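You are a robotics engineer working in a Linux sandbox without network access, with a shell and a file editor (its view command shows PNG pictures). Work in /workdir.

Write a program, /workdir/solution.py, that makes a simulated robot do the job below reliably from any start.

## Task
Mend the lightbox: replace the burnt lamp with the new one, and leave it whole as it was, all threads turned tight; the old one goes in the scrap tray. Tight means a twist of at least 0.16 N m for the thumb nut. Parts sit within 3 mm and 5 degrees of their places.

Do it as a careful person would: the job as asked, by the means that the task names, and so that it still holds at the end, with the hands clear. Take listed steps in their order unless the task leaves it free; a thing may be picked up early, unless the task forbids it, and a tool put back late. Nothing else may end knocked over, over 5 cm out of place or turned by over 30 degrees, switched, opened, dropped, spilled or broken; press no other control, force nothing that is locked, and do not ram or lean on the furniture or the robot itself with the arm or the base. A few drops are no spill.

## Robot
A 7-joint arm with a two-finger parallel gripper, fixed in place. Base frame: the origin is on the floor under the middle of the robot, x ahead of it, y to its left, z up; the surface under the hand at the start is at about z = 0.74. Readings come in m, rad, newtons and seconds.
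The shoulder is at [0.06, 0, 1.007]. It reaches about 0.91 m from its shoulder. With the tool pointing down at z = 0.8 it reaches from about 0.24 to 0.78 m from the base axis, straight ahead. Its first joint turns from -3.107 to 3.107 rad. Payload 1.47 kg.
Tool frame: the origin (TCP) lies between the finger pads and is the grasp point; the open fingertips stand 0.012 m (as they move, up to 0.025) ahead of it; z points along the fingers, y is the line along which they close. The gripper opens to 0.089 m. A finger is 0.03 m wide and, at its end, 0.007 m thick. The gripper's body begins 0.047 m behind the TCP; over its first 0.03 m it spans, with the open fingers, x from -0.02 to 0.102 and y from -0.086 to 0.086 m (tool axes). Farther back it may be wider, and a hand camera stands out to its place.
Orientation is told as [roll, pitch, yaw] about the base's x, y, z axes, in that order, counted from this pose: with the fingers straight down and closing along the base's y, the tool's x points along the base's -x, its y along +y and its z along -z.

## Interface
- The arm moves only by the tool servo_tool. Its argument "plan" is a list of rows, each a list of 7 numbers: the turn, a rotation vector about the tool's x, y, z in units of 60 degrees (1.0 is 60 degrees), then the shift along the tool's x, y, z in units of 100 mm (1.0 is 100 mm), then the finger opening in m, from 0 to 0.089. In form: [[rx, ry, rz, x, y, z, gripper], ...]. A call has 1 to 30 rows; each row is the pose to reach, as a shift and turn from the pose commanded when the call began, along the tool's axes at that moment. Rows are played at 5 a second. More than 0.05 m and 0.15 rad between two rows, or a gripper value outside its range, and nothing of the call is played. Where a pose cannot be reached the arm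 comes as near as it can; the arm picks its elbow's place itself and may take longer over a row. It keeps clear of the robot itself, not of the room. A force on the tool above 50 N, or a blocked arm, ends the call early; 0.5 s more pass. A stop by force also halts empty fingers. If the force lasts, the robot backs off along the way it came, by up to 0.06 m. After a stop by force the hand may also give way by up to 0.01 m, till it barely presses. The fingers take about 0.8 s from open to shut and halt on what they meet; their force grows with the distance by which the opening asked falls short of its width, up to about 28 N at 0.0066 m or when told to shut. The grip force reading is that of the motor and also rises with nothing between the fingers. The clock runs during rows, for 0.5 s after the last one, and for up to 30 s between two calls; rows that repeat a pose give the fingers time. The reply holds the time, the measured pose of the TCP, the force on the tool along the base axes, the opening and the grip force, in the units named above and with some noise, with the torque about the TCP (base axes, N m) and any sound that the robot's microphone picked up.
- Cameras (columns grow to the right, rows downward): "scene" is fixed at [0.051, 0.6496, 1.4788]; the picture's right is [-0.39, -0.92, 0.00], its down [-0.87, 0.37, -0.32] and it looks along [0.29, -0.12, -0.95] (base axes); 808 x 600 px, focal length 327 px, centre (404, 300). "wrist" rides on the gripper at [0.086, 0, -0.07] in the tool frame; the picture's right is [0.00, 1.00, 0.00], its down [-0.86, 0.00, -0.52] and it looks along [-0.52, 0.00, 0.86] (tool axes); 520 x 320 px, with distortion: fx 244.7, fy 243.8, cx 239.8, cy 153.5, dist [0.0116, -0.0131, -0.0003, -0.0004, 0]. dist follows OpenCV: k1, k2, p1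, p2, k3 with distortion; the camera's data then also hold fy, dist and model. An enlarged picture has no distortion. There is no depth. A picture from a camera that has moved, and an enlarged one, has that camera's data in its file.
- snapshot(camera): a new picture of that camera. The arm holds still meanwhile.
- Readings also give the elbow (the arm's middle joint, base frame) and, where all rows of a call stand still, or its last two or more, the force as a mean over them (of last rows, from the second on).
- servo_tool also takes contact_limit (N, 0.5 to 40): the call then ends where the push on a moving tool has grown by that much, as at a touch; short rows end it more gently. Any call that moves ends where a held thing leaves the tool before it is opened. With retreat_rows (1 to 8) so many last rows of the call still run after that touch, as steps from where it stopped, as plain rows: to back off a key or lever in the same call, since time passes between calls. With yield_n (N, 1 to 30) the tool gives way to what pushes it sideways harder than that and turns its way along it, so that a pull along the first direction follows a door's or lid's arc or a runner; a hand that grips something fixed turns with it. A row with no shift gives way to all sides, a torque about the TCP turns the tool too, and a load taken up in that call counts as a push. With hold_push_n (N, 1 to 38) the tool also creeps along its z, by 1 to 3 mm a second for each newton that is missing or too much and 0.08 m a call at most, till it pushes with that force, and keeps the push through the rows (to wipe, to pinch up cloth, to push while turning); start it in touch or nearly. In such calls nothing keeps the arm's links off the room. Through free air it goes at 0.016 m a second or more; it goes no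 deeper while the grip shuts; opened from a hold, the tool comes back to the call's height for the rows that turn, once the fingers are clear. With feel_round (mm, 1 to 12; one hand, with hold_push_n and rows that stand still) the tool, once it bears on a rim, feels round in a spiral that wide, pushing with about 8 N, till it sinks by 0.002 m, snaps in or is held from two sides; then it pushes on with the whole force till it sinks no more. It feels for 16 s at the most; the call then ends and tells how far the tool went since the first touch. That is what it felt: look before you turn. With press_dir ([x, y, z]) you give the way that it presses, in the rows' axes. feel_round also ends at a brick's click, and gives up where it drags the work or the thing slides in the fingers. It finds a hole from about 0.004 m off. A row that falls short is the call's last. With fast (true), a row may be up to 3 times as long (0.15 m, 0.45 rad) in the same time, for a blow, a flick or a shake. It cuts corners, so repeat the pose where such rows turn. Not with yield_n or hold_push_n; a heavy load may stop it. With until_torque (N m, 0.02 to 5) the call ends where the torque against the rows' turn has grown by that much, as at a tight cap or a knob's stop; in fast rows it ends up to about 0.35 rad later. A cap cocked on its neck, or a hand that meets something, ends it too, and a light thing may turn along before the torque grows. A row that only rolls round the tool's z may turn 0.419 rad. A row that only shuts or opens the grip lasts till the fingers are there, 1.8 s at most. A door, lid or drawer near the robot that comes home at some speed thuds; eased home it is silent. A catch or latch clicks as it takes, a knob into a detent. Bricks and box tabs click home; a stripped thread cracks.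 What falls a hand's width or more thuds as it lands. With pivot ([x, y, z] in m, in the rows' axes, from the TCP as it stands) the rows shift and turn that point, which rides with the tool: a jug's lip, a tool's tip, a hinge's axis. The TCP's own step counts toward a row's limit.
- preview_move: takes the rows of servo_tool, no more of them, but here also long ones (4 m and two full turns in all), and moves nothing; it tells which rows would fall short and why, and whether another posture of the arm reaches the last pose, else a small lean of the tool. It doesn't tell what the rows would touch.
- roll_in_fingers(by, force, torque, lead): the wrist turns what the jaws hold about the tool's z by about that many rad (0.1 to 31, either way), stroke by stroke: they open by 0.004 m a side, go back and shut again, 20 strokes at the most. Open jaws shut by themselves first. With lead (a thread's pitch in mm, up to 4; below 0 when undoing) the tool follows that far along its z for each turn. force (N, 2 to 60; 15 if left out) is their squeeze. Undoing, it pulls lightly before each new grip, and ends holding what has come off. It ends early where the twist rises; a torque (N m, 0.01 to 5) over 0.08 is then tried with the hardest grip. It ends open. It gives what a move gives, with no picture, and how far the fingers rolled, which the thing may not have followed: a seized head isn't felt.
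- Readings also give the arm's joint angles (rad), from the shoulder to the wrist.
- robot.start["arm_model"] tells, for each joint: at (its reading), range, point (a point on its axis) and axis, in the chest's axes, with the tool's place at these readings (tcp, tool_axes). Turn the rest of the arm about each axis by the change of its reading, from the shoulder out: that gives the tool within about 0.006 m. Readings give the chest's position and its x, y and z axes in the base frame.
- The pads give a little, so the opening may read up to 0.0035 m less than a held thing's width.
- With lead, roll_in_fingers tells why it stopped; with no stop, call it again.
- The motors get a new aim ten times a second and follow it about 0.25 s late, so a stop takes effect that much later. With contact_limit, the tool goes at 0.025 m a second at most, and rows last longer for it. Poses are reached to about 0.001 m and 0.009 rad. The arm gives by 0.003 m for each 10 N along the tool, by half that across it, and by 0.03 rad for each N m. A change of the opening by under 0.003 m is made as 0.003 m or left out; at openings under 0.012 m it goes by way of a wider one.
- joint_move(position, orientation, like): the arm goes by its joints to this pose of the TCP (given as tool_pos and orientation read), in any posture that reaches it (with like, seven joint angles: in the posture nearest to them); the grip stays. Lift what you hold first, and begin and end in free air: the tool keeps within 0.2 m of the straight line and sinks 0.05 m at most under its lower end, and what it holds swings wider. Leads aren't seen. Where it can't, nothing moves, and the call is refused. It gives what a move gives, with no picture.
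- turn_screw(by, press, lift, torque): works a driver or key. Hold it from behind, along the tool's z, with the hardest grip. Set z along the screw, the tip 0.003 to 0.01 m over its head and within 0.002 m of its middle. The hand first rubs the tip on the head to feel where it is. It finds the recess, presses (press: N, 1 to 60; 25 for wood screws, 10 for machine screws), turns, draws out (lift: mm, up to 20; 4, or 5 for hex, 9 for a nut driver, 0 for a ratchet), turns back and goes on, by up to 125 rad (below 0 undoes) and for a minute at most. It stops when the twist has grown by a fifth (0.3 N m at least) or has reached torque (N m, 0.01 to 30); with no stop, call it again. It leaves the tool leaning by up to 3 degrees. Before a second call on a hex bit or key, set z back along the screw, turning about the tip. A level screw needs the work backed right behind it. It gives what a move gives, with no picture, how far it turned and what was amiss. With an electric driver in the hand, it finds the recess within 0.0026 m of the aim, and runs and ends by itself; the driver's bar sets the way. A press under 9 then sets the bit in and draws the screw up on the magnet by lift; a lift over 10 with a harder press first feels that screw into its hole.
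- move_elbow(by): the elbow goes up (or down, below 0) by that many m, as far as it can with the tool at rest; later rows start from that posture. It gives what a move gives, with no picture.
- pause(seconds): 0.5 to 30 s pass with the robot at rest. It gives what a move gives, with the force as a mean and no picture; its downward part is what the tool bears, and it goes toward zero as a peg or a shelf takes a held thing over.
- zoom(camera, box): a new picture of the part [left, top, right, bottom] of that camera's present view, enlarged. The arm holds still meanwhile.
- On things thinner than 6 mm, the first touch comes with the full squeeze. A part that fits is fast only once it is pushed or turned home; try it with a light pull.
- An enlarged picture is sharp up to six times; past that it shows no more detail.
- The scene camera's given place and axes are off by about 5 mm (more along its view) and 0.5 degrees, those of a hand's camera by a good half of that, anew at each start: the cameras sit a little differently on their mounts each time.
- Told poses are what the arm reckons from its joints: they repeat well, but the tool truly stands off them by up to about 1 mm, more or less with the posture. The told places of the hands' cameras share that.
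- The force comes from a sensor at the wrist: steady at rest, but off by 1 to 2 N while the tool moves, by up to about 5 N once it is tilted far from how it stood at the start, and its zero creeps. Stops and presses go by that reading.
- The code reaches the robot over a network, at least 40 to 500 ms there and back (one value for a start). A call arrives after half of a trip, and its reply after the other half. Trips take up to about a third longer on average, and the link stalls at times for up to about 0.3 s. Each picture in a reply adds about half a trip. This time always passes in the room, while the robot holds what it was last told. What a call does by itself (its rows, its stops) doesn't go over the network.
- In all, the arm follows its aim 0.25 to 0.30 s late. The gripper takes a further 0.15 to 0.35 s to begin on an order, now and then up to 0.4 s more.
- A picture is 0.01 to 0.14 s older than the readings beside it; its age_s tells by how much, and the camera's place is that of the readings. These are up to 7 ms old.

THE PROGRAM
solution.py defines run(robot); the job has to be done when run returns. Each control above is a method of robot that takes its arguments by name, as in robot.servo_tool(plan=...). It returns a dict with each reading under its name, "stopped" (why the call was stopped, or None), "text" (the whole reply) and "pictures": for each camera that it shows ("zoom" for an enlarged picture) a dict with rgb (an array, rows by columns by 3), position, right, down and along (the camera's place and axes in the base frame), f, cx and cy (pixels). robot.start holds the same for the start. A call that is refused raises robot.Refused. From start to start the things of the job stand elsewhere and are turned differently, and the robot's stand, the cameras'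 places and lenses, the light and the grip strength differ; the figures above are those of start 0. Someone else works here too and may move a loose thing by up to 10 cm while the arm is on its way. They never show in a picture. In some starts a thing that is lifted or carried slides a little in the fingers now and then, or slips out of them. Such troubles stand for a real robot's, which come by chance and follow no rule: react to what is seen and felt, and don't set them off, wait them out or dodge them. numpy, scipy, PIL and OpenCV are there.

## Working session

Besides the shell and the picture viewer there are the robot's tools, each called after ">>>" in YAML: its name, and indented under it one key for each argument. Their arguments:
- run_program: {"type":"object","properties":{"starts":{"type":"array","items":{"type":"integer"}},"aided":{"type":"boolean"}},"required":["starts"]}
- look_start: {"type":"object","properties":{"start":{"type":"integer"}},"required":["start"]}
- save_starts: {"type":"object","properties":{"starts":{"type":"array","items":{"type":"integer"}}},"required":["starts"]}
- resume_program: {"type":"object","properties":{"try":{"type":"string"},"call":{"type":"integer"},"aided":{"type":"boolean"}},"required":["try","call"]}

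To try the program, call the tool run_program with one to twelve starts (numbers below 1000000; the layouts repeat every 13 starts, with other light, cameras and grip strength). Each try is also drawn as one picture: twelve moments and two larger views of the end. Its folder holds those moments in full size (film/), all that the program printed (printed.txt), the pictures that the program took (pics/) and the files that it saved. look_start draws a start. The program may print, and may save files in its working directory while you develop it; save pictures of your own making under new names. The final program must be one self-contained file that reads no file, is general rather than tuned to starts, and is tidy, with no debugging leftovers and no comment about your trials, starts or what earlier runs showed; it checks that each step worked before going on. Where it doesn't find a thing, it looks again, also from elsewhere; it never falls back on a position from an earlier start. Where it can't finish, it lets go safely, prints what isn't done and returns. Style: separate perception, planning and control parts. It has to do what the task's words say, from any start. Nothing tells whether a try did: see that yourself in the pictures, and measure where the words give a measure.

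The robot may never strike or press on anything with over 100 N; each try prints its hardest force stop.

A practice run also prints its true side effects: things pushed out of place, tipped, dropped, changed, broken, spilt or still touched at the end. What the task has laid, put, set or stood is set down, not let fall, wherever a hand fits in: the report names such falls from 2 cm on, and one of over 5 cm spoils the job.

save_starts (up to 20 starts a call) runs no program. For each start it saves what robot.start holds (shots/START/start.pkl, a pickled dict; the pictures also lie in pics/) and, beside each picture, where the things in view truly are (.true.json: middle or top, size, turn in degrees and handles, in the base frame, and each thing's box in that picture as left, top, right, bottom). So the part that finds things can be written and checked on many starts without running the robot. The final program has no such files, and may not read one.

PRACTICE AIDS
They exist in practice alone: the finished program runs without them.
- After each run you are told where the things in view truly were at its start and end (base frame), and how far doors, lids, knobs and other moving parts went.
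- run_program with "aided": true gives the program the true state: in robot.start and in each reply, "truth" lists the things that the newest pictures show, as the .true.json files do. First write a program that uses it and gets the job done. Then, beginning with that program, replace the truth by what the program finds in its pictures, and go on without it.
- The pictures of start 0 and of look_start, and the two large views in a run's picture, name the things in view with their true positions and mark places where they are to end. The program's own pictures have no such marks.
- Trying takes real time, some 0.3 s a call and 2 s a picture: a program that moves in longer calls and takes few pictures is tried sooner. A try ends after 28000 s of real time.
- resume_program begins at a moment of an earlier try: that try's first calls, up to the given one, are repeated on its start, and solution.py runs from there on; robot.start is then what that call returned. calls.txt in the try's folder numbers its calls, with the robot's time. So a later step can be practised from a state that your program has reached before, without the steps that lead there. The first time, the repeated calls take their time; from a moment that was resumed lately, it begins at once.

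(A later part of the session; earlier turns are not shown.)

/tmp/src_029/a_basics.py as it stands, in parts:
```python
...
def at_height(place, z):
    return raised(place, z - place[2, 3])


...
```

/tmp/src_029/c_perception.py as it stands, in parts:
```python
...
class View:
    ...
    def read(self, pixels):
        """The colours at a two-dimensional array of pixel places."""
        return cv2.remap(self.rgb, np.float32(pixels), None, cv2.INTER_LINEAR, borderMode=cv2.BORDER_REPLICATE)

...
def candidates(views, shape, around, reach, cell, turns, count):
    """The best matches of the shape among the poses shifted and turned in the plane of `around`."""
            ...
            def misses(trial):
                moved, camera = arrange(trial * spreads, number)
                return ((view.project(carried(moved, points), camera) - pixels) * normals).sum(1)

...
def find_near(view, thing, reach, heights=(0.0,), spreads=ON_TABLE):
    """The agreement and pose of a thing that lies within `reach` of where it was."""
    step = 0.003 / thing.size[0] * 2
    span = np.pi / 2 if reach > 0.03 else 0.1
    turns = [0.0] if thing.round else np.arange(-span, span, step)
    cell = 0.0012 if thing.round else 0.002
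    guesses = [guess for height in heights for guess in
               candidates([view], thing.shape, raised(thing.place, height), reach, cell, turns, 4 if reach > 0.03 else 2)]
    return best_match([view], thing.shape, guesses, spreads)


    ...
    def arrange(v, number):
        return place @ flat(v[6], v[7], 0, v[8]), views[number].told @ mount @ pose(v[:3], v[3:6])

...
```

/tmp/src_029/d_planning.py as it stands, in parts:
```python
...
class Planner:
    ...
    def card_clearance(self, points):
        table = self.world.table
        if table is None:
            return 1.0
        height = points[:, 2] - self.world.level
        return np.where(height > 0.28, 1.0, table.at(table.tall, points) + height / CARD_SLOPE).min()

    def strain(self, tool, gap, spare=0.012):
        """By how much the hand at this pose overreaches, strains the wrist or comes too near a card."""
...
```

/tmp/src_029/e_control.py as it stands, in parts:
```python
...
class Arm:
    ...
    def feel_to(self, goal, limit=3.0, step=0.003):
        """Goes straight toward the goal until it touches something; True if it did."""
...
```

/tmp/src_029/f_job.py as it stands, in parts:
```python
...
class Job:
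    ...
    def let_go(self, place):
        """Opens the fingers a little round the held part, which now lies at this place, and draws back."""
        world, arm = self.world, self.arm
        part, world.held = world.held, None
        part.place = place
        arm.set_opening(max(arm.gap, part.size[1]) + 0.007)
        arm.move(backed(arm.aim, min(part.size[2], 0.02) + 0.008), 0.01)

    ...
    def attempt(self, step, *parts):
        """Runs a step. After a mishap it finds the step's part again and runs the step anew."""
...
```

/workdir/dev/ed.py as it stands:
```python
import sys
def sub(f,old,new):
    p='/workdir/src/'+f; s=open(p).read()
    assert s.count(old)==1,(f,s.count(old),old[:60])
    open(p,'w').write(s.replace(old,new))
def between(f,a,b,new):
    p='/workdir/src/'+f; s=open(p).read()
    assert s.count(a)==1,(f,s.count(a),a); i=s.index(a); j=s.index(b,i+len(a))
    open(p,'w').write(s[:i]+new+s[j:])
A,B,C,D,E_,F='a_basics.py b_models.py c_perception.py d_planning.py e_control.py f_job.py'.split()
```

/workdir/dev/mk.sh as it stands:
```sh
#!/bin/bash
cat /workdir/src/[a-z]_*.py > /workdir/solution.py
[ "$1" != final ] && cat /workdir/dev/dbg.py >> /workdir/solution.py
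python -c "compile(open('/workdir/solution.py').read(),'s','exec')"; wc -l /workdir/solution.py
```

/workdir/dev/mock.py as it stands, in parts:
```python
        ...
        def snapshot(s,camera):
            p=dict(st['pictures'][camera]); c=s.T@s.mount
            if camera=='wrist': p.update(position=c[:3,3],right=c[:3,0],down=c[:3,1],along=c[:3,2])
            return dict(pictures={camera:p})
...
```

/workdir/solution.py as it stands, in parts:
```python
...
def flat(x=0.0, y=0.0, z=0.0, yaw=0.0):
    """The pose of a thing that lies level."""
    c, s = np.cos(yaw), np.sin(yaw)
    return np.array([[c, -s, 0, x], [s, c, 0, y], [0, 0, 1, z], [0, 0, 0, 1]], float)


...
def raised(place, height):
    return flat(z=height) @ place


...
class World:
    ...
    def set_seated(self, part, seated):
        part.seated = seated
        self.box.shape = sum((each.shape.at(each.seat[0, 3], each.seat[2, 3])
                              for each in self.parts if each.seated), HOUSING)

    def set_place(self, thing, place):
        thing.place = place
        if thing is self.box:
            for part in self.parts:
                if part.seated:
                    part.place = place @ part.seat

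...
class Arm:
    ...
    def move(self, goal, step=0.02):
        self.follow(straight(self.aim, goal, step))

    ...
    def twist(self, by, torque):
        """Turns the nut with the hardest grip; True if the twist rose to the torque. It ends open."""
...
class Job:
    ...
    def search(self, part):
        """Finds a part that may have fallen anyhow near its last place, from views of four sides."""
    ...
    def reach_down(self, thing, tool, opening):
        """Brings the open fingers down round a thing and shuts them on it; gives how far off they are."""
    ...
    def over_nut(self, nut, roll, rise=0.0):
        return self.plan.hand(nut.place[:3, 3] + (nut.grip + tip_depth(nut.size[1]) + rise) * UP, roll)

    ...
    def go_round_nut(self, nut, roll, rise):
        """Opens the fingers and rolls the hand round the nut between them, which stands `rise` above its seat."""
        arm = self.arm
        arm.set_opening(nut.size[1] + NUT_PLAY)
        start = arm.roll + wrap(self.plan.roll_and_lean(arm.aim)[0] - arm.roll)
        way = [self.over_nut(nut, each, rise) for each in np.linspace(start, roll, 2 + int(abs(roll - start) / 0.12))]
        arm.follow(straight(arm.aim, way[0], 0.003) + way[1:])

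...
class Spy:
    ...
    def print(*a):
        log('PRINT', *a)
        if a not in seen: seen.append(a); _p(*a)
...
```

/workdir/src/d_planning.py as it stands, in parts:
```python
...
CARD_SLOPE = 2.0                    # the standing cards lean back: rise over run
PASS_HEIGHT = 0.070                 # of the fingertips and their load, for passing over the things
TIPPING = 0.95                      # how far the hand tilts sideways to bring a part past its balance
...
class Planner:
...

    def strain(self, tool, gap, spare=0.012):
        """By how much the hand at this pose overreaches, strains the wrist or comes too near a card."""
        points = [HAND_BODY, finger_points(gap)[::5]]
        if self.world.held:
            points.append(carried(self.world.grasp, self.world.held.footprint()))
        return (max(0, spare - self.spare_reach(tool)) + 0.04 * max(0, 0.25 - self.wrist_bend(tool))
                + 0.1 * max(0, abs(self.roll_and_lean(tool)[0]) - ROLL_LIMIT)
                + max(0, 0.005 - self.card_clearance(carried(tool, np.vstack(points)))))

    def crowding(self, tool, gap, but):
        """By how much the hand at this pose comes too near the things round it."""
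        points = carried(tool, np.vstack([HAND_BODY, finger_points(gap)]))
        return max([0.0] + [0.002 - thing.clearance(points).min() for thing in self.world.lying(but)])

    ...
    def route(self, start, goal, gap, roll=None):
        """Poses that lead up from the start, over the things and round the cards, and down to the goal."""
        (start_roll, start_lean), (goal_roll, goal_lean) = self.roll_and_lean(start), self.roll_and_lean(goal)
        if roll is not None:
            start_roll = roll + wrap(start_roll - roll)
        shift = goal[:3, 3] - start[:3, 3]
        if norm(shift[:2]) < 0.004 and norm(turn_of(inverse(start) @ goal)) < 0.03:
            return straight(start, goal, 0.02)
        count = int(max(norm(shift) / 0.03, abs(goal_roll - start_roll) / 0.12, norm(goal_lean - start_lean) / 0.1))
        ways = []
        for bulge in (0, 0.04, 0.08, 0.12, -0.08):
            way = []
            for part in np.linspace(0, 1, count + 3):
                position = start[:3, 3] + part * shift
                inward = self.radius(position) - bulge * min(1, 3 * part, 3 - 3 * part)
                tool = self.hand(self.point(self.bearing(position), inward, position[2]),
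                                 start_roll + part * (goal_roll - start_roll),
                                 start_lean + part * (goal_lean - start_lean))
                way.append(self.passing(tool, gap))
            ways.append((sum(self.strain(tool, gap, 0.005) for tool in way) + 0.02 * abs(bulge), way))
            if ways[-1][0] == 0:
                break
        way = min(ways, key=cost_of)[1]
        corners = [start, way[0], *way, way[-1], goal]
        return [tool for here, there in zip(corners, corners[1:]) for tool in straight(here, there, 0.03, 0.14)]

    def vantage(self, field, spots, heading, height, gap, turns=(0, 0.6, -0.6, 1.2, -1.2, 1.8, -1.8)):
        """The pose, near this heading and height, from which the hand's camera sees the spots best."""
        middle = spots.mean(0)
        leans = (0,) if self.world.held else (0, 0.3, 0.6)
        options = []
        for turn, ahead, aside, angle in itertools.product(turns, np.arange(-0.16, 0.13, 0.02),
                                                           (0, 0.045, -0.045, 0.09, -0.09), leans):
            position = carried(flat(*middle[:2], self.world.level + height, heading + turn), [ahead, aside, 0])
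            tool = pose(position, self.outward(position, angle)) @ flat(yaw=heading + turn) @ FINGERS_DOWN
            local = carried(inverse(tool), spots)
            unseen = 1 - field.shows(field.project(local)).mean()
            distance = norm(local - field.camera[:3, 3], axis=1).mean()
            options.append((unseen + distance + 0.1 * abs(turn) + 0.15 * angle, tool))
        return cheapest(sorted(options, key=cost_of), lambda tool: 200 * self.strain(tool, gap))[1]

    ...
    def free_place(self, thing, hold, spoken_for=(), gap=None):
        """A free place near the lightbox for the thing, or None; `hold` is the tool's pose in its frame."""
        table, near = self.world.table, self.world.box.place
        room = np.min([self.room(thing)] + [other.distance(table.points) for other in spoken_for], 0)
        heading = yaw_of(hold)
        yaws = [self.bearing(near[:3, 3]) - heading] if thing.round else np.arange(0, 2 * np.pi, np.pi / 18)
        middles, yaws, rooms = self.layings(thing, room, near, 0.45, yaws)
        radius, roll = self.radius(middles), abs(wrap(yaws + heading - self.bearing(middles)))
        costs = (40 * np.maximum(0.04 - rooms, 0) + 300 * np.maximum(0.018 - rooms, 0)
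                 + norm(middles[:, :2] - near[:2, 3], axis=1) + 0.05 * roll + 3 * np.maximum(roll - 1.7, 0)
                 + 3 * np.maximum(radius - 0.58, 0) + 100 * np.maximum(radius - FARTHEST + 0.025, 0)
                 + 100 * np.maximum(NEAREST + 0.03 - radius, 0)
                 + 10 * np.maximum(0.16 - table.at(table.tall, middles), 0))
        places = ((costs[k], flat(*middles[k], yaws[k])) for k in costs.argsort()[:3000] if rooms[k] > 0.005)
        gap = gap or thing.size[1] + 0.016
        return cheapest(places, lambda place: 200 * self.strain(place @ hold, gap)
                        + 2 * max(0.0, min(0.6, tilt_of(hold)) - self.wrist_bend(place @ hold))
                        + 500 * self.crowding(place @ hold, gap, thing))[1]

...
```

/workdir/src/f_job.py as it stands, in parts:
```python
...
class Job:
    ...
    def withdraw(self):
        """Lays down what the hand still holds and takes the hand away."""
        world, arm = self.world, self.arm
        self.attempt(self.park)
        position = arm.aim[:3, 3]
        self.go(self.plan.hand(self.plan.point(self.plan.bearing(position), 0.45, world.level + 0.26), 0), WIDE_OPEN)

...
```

View /tmp/m.png

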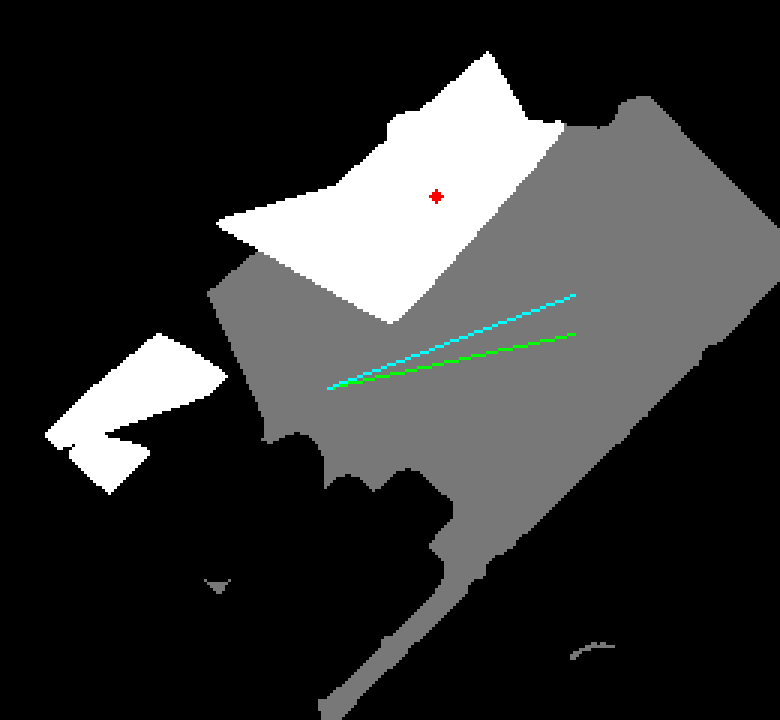

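```bash
cd /workdir; python - <<'E'
exec(open('/workdir/dev/ed.py').read())
sub(D,"""PASS_HEIGHT = 0.070 ""","""CARD_BERTH = 0.028                  # kept from the cards wherever there is a choice
PASS_HEIGHT = 0.070 """)
sub(D,"def strain(self, tool, gap, spare=0.012):","def strain(self, tool, gap, spare=0.012, berth=0.005):")
sub(D,"+ max(0, 0.005 - self.card_clearance(","+ max(0, berth - self.card_clearance(")
sub(D,"self.strain(tool, gap, 0.005) for tool in way","self.strain(tool, gap, 0.005, CARD_BERTH) for tool in way")
sub(D,"lambda tool: 200 * self.strain(tool, gap))[1]","lambda tool: self.unease(tool, gap))[1]")
sub(D,"lambda place: 200 * self.strain(place @ hold, gap)\n","lambda place: self.unease(place @ hold, gap)\n")
sub(D,'''    def crowding(self, tool, gap, but):''','''    def unease(self, tool, gap):
        """The cost of a freely chosen pose for its strain, and a smaller one for its nearness to a card."""
        return 170 * self.strain(tool, gap) + 30 * self.strain(tool, gap, berth=CARD_BERTH)

    def crowding(self, tool, gap, but):''')
sub(D,"lambda tool: self.unease(tool, gap))[1]","functools.partial(self.unease, gap=gap))[1]")
E
grep -n "calls" runs/029_start*/printed.txt; cat dev/mock.py | head -80
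```

```text
runs/029_start25/printed.txt:2:calls 332 sim 954.9 real 946
runs/029_start26/printed.txt:2:calls 369 sim 1060.7 real 986
runs/029_start27/printed.txt:2:calls 352 sim 988.1 real 966
runs/029_start28/printed.txt:2:calls 357 sim 987.8 real 970
runs/029_start29/printed.txt:3:calls 389 sim 1122.9 real 1083
runs/029_start30/printed.txt:3:calls 385 sim 1058.6 real 1037
runs/029_start31/printed.txt:2:calls 369 sim 972.7 real 978
runs/029_start32/printed.txt:2:calls 346 sim 1034.6 real 983
runs/029_start33/printed.txt:2:calls 366 sim 991.0 real 938
runs/029_start34/printed.txt:3:calls 384 sim 1140.4 real 1132
runs/029_start35/printed.txt:3:calls 393 sim 1075.4 real 1050
runs/029_start36/printed.txt:2:calls 352 sim 947.9 real 938
"""Runs solution.py (with harness) against a kinematic mock with perfect perception."""
import sys,os,pickle,glob,json,numpy as np
MD='/tmp/mock'+os.environ.get('MD',''); os.makedirs(MD,exist_ok=True); os.chdir(MD)
src=open('/workdir/solution.py').read(); main,_,har=src.partition('# ---- development harness')
LAY={0:((.442,.549,-14),(.673,.468,-91),(.225,.518,90),(.39,.801,11)),1:((.631,.099,-20),(.845,.035,-155),(.455,.278,45),(.781,.422,-60)),
2:((.712,.123,-5),(.64,-.059,149),(.49,.243,45),(.878,.316,-41)),3:((.643,.233,-81),(.722,.03,-154),(.384,.349,45),None),
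4:((.709,.06,0),(.886,-.097,68),(.525,.207,45),(.868,.271,-41)),5:((.698,.063,19),(.838,-.027,-120),(.561,.243,45),None),
6:((.553,.182,-34),(.75,.223,-81),(.455,.419,45),None),7:((.728,-.108,-63),(.909,-.006,22),(.557,.096,33),None),
8:((.318,.603,17),(.378,.408,-14),(.068,.531,79),(.246,.822,-7)),9:((.749,.144,-46),(.895,-.066,28),(.561,.243,45),(.986,.262,-49)),
10:((.644,-.085,-29),(.718,.078,79),(.607,.207,37),None),11:((.637,.187,-65),(.527,.045,33),(.384,.349,45),(.753,.41,-54)),12:((.632,.003,-25),(.715,.206,-45),(.525,.278,45),(.842,.375,-49))}
def go(S):
    G={}; exec(compile(main,'solution.py','exec'),G); g=type('g',(),{k:staticmethod(v) if callable(v) and not isinstance(v,type) else v for k,v in G.items() if not k.startswith('__')})
    flat,inv=G['flat'],np.linalg.inv; Rot=G['Rotation']
    st=pickle.load(open(f'/workdir/shots/{S}/start.pkl','rb')); st.pop('truth',None)
    P=lambda t:flat(t[0],t[1],0.74,np.radians(t[2]))
    truth=dict(zip(['lightbox','new lamp','scrap tray'],map(P,LAY[S][:3])))
    G['find_far']=lambda views,thing,around,reach:(0.9,truth[thing.name])
    G['find_near']=lambda view,thing,reach,heights=0,spreads=0:(0.9,thing.place)
    G['find_in_hand']=lambda view,part,e:(0.9,e)
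    rng=np.random.default_rng(S)
    def astray(views,thing,reach,world):
        k=rng.integers(5); roll=[0,0,np.pi/2,-np.pi/2,0.7][k]; _,w,h=thing.upright_size
        z=abs(np.cos(roll))*h/2+abs(np.sin(roll))*w/2
        return 0.9,thing.place@flat(z=z)@G['rolled'](roll)@flat(z=-h/2)
    G['find_astray']=astray
    G['find_nut']=lambda views,thing,reach:(0.9,thing.place)
    G['calibrate']=lambda v,s,sh,l:(np.eye(4),s[0])
    G['best_match']=lambda v,sh,gs,sp,**o:(0.9,gs[0])
    T=G['Table']; init=T.__init__
    def tinit(self,views,level,things,*a):
        init(self,[],level,things,*a)
        recs=[f for f in sorted(glob.glob('/workdir/runs/*/rec.pkl')) if int(f.split('start')[1].split('/')[0])%13==S]
        for f in recs[::-1]:
            t=pickle.load(open(f,'rb'))['table']
            if t: self.__dict__.update({k:np.float32(v) for k,v in t.items()}); return
        self.bare=np.full(self.bare.shape,1.0); self.tall=np.full(self.bare.shape,1.0)
    T.__init__=tinit
    J=G['Job']; ji=J.__init__
    def jinit(self,r): ji(self,r); R.job=self
    J.__init__=jinit
    class Robot:
        class Refused(Exception): pass
        start=st
        def __init__(s): s.T=G['tool_pose'](st); s.gap=0.0887; s.t=0; s.mount=inv(s.T)@G['View'](st['pictures']['wrist'],np.eye(4)).told; s.roll=-st['joint angles'][6]; s.minspare=1; s.maxroll=0
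        def reply(s,stopped=None):
            e=Rot.from_matrix(s.T[:3,:3]@np.diag([-1,1,-1])).as_euler('xyz')
            return dict(stopped=stopped,text="row's line" if stopped=='touch' else '',t=round(s.t,1),tool_pos=s.T[:3,3].round(4).tolist(),orientation=e.round(4).tolist(),ft_force=[0,0,0],moment=[0,0,0],finger_gap=s.gap,finger_force=0,**{'joint angles':[0,0,0,0,0,0,round(-s.roll,2)]})
        def support(s,T):
            w=s.job.world
            if not w.held: return T[2,3]-G['tip_depth'](s.gap)-0.74
            p=T@w.grasp; seat=w.box.place@w.held.seat
            if G['apart'](p,seat)<0.003: return p[2,3]-seat[2,3]-(0.006 if w.held.round else 0)
            return G['carried'](p,w.held.footprint())[:,2].min()-0.74-(0.004 if G['apart'](p,w.tray.place)<0.03 else 0)
        def servo_tool(s,plan,contact_limit=None,until_torque=None,**o):
            assert 1<=len(plan)<=30; T0=s.T; prev=T0; s.t+=0.7
            for r in plan:
                T=T0@G['pose'](np.array(r[3:6])*0.1,np.array(r[:3])*np.pi/3); d=inv(prev)@T; tv=G['turn_of'](d)
                roll_only=np.linalg.norm(tv[:2])<0.01 and np.linalg.norm(d[:3,3])<0.002
                assert np.linalg.norm(d[:3,3])<=0.05 and np.linalg.norm(tv)<=(0.419 if roll_only else 0.15) and 0<=r[6]<=0.089,(d,r)
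                prev=s.T=T; s.t+=0.2; pl=s.job.plan
                s.roll+=G['wrap'](pl.roll_and_lean(T)[0]-s.roll); s.minbend=min(getattr(s,'minbend',9),pl.wrist_bend(T)); s.maxroll=max(s.maxroll,abs(s.roll)*(s.t>10)); s.minspare=min(s.minspare,pl.spare_reach(T)); pl.spare_reach(T)<0.003 and G.get("log",print)("SHORT",round(pl.spare_reach(T),3),T[:3,3].round(3))
                if contact_limit and s.support(T)<0: return s.reply("touch")
                if s.job.world.held and s.job.arm.loaded and os.environ.get('SLIP') and np.random.rand()<float(os.environ['SLIP']): s.gap=0; return s.reply('left the tool')
                if r[6]>0: s.gap=r[6]
                elif not s.job.arm.loaded:
                    f=sys._getframe()
                    while f and f.f_code.co_name!='shut_on': f=f.f_back
                    s.gap=f.f_locals['thing'].size[1] if f else 0.026
            return s.reply()
        def roll_in_fingers(s,by,**o):
            s.T=s.T@flat(yaw=min(by,0.5)); s.gap=0.039; s.roll-=min(by,0.5); return s.reply('the twist at the wrist rose to the torque asked for' if by>0 else None)
        def move_elbow(s,by): return s.reply()
        def snapshot(s,camera):
            p=dict(st['pictures'][camera]); c=s.T@s.mount
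            if camera=='wrist': p.update(position=c[:3,3],right=c[:3,0],down=c[:3,1],along=c[:3,2])
            return dict(pictures={camera:p})
    R=Robot()
    if har: exec(compile('\n'*main.count('\n')+'#'+har,'solution.py','exec'),G)
    print('== layout',S); G['run'](R); print('   min spare %.3f max roll %.2f bend %.2f'%(R.minspare,R.maxroll,R.minbend),'slid' if R.job.box_was_slid else '')
    if har: os.replace('log.txt',f'log{S}.txt')
```

```bash
cd /workdir; python - <<'E'
exec(open('/workdir/dev/ed.py').read())
sub(F,'''        """Lays down what the hand still holds and takes the hand away."""
        world, arm = self.world, self.arm
        self.attempt(self.park)
''','''        """Lays down what the hand still holds, right below it if need be, and takes the hand away."""
        world, arm = self.world, self.arm
        try:
            self.attempt(self.park)
        except NotDone:
            if world.held:
                arm.feel_to(at_height(arm.aim, world.level))
                self.let_go(arm.tool @ world.grasp)
''')
E
dev/mk.sh; (MD=a python dev/mock.py 0 1 2 3 4 5 6 > /tmp/ma.txt 2>&1 &) ; MD=b python dev/mock.py 7 8 9 10 11 12 > /tmp/mb.txt 2>&1; sleep 20; cat /tmp/ma.txt /tmp/mb.txt; tail -3 runs/029_start32/calls.txt; grep ' T ' runs/029_start32/log.txt | tail -3
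```

```text
2169 /workdir/solution.py
== layout 0
The lightbox is mended.
calls 344 sim 736.0 real 16
   min spare 0.012 max roll 2.22 bend 0.35 slid
== layout 1
The lightbox is mended.
calls 326 sim 696.8 real 15
   min spare 0.029 max roll 2.23 bend 0.29 
== layout 2
The lightbox is mended.
calls 329 sim 697.8 real 14
   min spare 0.013 max roll 2.24 bend 0.35 slid
== layout 3
The lightbox is mended.
calls 313 sim 671.4 real 13
   min spare 0.033 max roll 2.16 bend 0.35 
== layout 4
The lightbox is mended.
calls 345 sim 731.9 real 16
   min spare 0.016 max roll 2.29 bend 0.02 slid
== layout 5
The lightbox is mended.
calls 344 sim 728.2 real 15
   min spare 0.014 max roll 2.29 bend 0.00 slid
== layout 6
The lightbox is mended.
calls 327 sim 698.7 real 14
   min spare 0.016 max roll 2.15 bend 0.29 
== layout 7
The lightbox is mended.
calls 345 sim 745.7 real 16
   min spare 0.015 max roll 2.24 bend 0.35 slid
== layout 8
The lightbox is mended.
calls 330 sim 701.1 real 14
   min spare 0.020 max roll 2.20 bend 0.35 slid
== layout 9
The lightbox is mended.
calls 346 sim 752.0 real 16
   min spare 0.015 max roll 2.22 bend 0.35 slid
== layout 10
The lightbox is mended.
calls 329 sim 703.8 real 14
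   min spare 0.043 max roll 2.20 bend 0.35 slid
== layout 11
The lightbox is mended.
calls 311 sim 687.6 real 13
   min spare 0.022 max roll 2.16 bend 0.34 
== layout 12
The lightbox is mended.
calls 310 sim 667.1 real 13
   min spare 0.029 max roll 2.23 bend 0.35 
344 1029.9 s servo_tool
345 1030.3 s snapshot
346 1034.6 s servo_tool
    T lightb 0.553 0.182 0.768 -34 0; new la 0.553 0.182 0.754 146 0; sign f 0.552 0.182 0.765 -33 0; face f 0.552 0.182 0.779 -33 0; thumb  0.464 0.241 0.791 -32 0; thumb  0.601 0.117 0.820 18 1; burnt  0.455 0.421 0.754 45 0; scrap  0.455 0.419 0.752 -45 0
    T lightb 0.553 0.182 0.768 -34 0; new la 0.553 0.182 0.754 146 0; sign f 0.552 0.182 0.765 -33 0; face f 0.552 0.183 0.779 -33 0; thumb  0.464 0.241 0.791 -32 0; thumb  0.641 0.124 0.791 -10 0; burnt  0.455 0.421 0.754 45 0; scrap  0.455 0.419 0.752 -45 0; leafle 0.815 0.523 0.873 -47 0
    T lightb 0.553 0.182 0.768 -34 0; new la 0.553 0.182 0.754 146 0; sign f 0.552 0.182 0.765 -33 0; face f 0.552 0.183 0.779 -33 0; thumb  0.464 0.241 0.791 -32 0; thumb  0.641 0.124 0.791 -10 0; burnt  0.455 0.421 0.754 45 0; scrap  0.455 0.419 0.752 -45 0; leafle 0.815 0.523 0.873 -47 0
```

```bash
cd /workdir; dev/mk.sh final; cat >> solution.py <<'E'

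def run(robot):
    class R:
        Refused = robot.Refused
        start = dict(robot.start, arm_model=dict(point=[0, [0.06, 0, 0]]))
        def __getattr__(s, n): return getattr(robot, n)
    r = R(); r.start['pictures'] = robot.snapshot(camera='wrist')['pictures']
    job = Job(r); w, arm = job.world, job.arm
    w.level = 0.7412; w.set_seated(w.lamp, True); w.set_seated(w.burnt, False)
    w.set_place(w.box, flat(0.5527, 0.1822, w.level, np.radians(-33.6)))
    def yaws():
        t = robot.snapshot(camera='wrist')['truth']
        return [(x['centre'], x['yaw']) for x in t if 'nut' in x['name']]
    for nut, tests in zip(w.nuts, ([(0.4, 0.17), (0.4, 0.20), (0.4, 0.23), (0.4, 0.28)], [(-0.4, 0.12), (-0.4, 0.16), (-0.4, 0.19), (-0.4, 0.22), (-0.4, 0.26)])):
        job.reach_down(nut, job.over_nut(nut, 0.0), 0.037)
        print('start', yaws())
        for by, tq in tests:
            job.go_round_nut(nut, 0.0, 0.0)
            rose = arm.twist(by, tq)
            print(by, tq, rose, arm.reading['stopped'], yaws())
        arm.move(raised(arm.aim, 0.03))
E
```

```text
2065 /workdir/solution.py
```

>>> resume_program:
  try: "029_start32"
  call: 346
  aided: true

```text
start 32: the program ran to its end; ended at 1205 s after 49 calls; force stops 0; side effects: none; picture: runs/030_start32/film.png
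truly, at the start (base frame, m): lightbox housing middle [0.553, 0.182, 0.768], turned -34.0 degrees; new lamp middle [0.75, 0.223, 0.75], turned -81.0 degrees; sign face middle [0.553, 0.182, 0.765], turned -34.0 degrees; face frame middle [0.553, 0.182, 0.779], turned -34.0 degrees; thumb nut middle [0.465, 0.241, 0.791], turned -34.0 degrees; thumb nut middle [0.641, 0.122, 0.791], turned -34.0 degrees; scrap tray top [0.455, 0.419, 0.744], turned -45.0 degrees; scrap tray middle [0.455, 0.419, 0.752], turned -45.0 degrees
truly, at the end (base frame, m): lightbox housing middle [0.553, 0.181, 0.768], turned -34.0 degrees; sign face middle [0.552, 0.182, 0.765], turned -34.0 degrees; face frame middle [0.552, 0.182, 0.779], turned -34.0 degrees; thumb nut middle [0.464, 0.24, 0.791], turned -21.0 degrees; thumb nut middle [0.641, 0.123, 0.791], turned -15.0 degrees; burnt lamp middle [0.455, 0.421, 0.754], turned 45.0 degrees; scrap tray top [0.455, 0.419, 0.744], turned -45.0 degrees; scrap tray middle [0.455, 0.419, 0.752], turned -45.0 degrees; leaflet middle [0.815, 0.523, 0.873], turned -47.0 degrees
truly, parts that move: brown mailer right inner wall turns from 90 (shut) to 0 (open) degrees: 0 at the start, 0 to 0 on the way, 0 at the end; brown mailer right wall top turns from 90 (shut) to 0 (open) degrees: 0 at the start, 0 to 0 on the way, 0 at the end; brown mailer right outer wall turns from 90 (shut) to 0 (open) degrees: 0 at the start, 0 to 0 on the way, 0 at the end
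start [([0.464, 0.241, 0.791], -32.0), ([0.641, 0.123, 0.791], -10.0)]
0.4 0.17 True the twist at the wrist rose to the torque asked for [([0.464, 0.241, 0.791], -32.0), ([0.64, 0.122, 0.791], -9.0)]
0.4 0.2 True the twist at the wrist rose to the torque asked for [([0.464, 0.241, 0.791], -32.0), ([0.641, 0.123, 0.791], -9.0)]
0.4 0.23 True the twist at the wrist rose to the torque asked for [([0.464, 0.241, 0.791], -32.0), ([0.641, 0.123, 0.791], -12.0)]
0.4 0.28 True the twist at the wrist rose to the torque asked for [([0.464, 0.241, 0.791], -32.0), ([0.641, 0.123, 0.791], -15.0)]
start [([0.465, 0.24, 0.791], -32.0), ([0.641, 0.123, 0.791], -15.0)]
-0.4 0.12 True the twist at the wrist rose to the torque asked for [([0.465, 0.24, 0.791], -34.0), ([0.641, 0.122, 0.791], -15.0)]
-0.4 0.16 True the twist at the wrist rose to the torque asked for [([0.465, 0.24, 0.791], -33.0), ([0.641, 0.122, 0.791], -15.0)]
-0.4 0.19 True the twist at the wrist rose to the torque asked for [([0.464, 0.24, 0.791], -32.0), ([0.641, 0.123, 0.791], -15.0)]
-0.4 0.22 True the twist at the wrist rose to the torque asked for [([0.464, 0.24, 0.791], -30.0), ([0.641, 0.123, 0.791], -15.0)]
-0.4 0.26 False None [([0.464, 0.24, 0.791], -21.0), ([0.641, 0.123, 0.791], -15.0)]
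```

```bash
cd /workdir; dev/mk.sh final; python - <<'E'
import ast,re,collections
src=open('solution.py').read(); t=ast.parse(src)
words=collections.Counter(re.findall(r'[A-Za-z_]\w*',src))
for n in ast.walk(t):
    if isinstance(n,(ast.FunctionDef,ast.ClassDef)) and words[n.name]<2: print('unused def',n.name)
    if isinstance(n,ast.Name) and isinstance(n.ctx,ast.Store) and words[n.id]<2: print('unused name',n.id)
    if isinstance(n,ast.Attribute) and isinstance(n.ctx,ast.Store) and words[n.attr]<2: print('unused attr',n.attr)
for f in ast.walk(t):
    if isinstance(f,ast.FunctionDef):
        st={n.id for n in ast.walk(f) if isinstance(n,ast.Name) and isinstance(n.ctx,ast.Store)}|{a.arg for a in f.args.args}
        ld={n.id for n in ast.walk(f) if isinstance(n,ast.Name) and isinstance(n.ctx,ast.Load)}
        u=st-ld-{'_','self'}
        if u: print('unused local',f.name,u)
for i,l in enumerate(src.split('\n'),1):
    if len(l)>120: print('long',i,len(l),l.strip()[:70])
print([ (i,l) for i,l in enumerate(src.split('\n'),1) if re.search(r'truth|open\(|pickle|trial\b|debug|start \d|layout',l)])
E
tail -30 solution.py
```

```text
2065 /workdir/solution.py
unused def __add__
long 651 122 candidates([view], thing.shape, raised(thing.place, height), reach, ce
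[(573, '            def misses(trial):'), (574, '                moved, camera = arrange(trial * spreads, number)')]

    def withdraw(self):
        """Lays down what the hand still holds, right below it if need be, and takes the hand away."""
        world, arm = self.world, self.arm
        try:
            self.attempt(self.park)
        except NotDone:
            if world.held:
                arm.feel_to(at_height(arm.aim, world.level))
                self.let_go(arm.tool @ world.grasp)
        position = arm.aim[:3, 3]
        self.go(self.plan.hand(self.plan.point(self.plan.bearing(position), 0.45, world.level + 0.26), 0), WIDE_OPEN)

    def run(self):
        steps = self.steps()
        try:
            while steps:
                self.attempt(*steps[0][1:])
                steps.pop(0)
            print('The lightbox is mended.')
        except NotDone as trouble:
            print(f'Not done ({trouble}): ' + '; '.join(step[0] for step in steps))
        try:
            self.withdraw()
        except (Mishap, NotDone, self.robot.Refused) as trouble:
            print(f'The hand could not be taken clear: {trouble}')


def run(robot):
    Job(robot).run()
```

```bash
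cd /workdir; python - <<'E'
exec(open('/workdir/dev/ed.py').read())
sub(C,'''    guesses = [guess for height in heights for guess in
               candidates([view], thing.shape, raised(thing.place, height), reach, cell, turns, 4 if reach > 0.03 else 2)]
''','''    guesses = [guess for height in heights for guess in
               candidates([view], thing.shape, raised(thing.place, height), reach, cell, turns, count)]
''')
sub(C,"    span = np.pi / 2 if reach > 0.03 else 0.1\n","    span, count = (np.pi / 2, 4) if reach > 0.03 else (0.1, 2)\n")
sub(C,"def misses(trial):","def misses(varied):")
sub(C,"arrange(trial * spreads, number)","arrange(varied * spreads, number)")
E
dev/mk.sh; SLIP=0.002 python dev/mock.py 4 9 0; rm -rf /tmp/src_031; cp -r src /tmp/src_031; dev/mk.sh final; python -c "import solution"; rm -rf __pycache__
```

```text
2169 /workdir/solution.py
== layout 4
Mishap: it slipped out of the fingers
The lightbox is mended.
calls 491 sim 1074.8 real 32
   min spare 0.011 max roll 2.29 bend 0.02 slid
== layout 9
Mishap: it slipped out of the fingers
The lightbox is mended.
calls 407 sim 895.4 real 20
   min spare 0.013 max roll 2.22 bend 0.30 slid
== layout 0
Mishap: it slipped out of the fingers
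The lightbox is mended.
calls 383 sim 822.4 real 18
   min spare 0.012 max roll 2.22 bend 0.35 slid
2065 /workdir/solution.py
```

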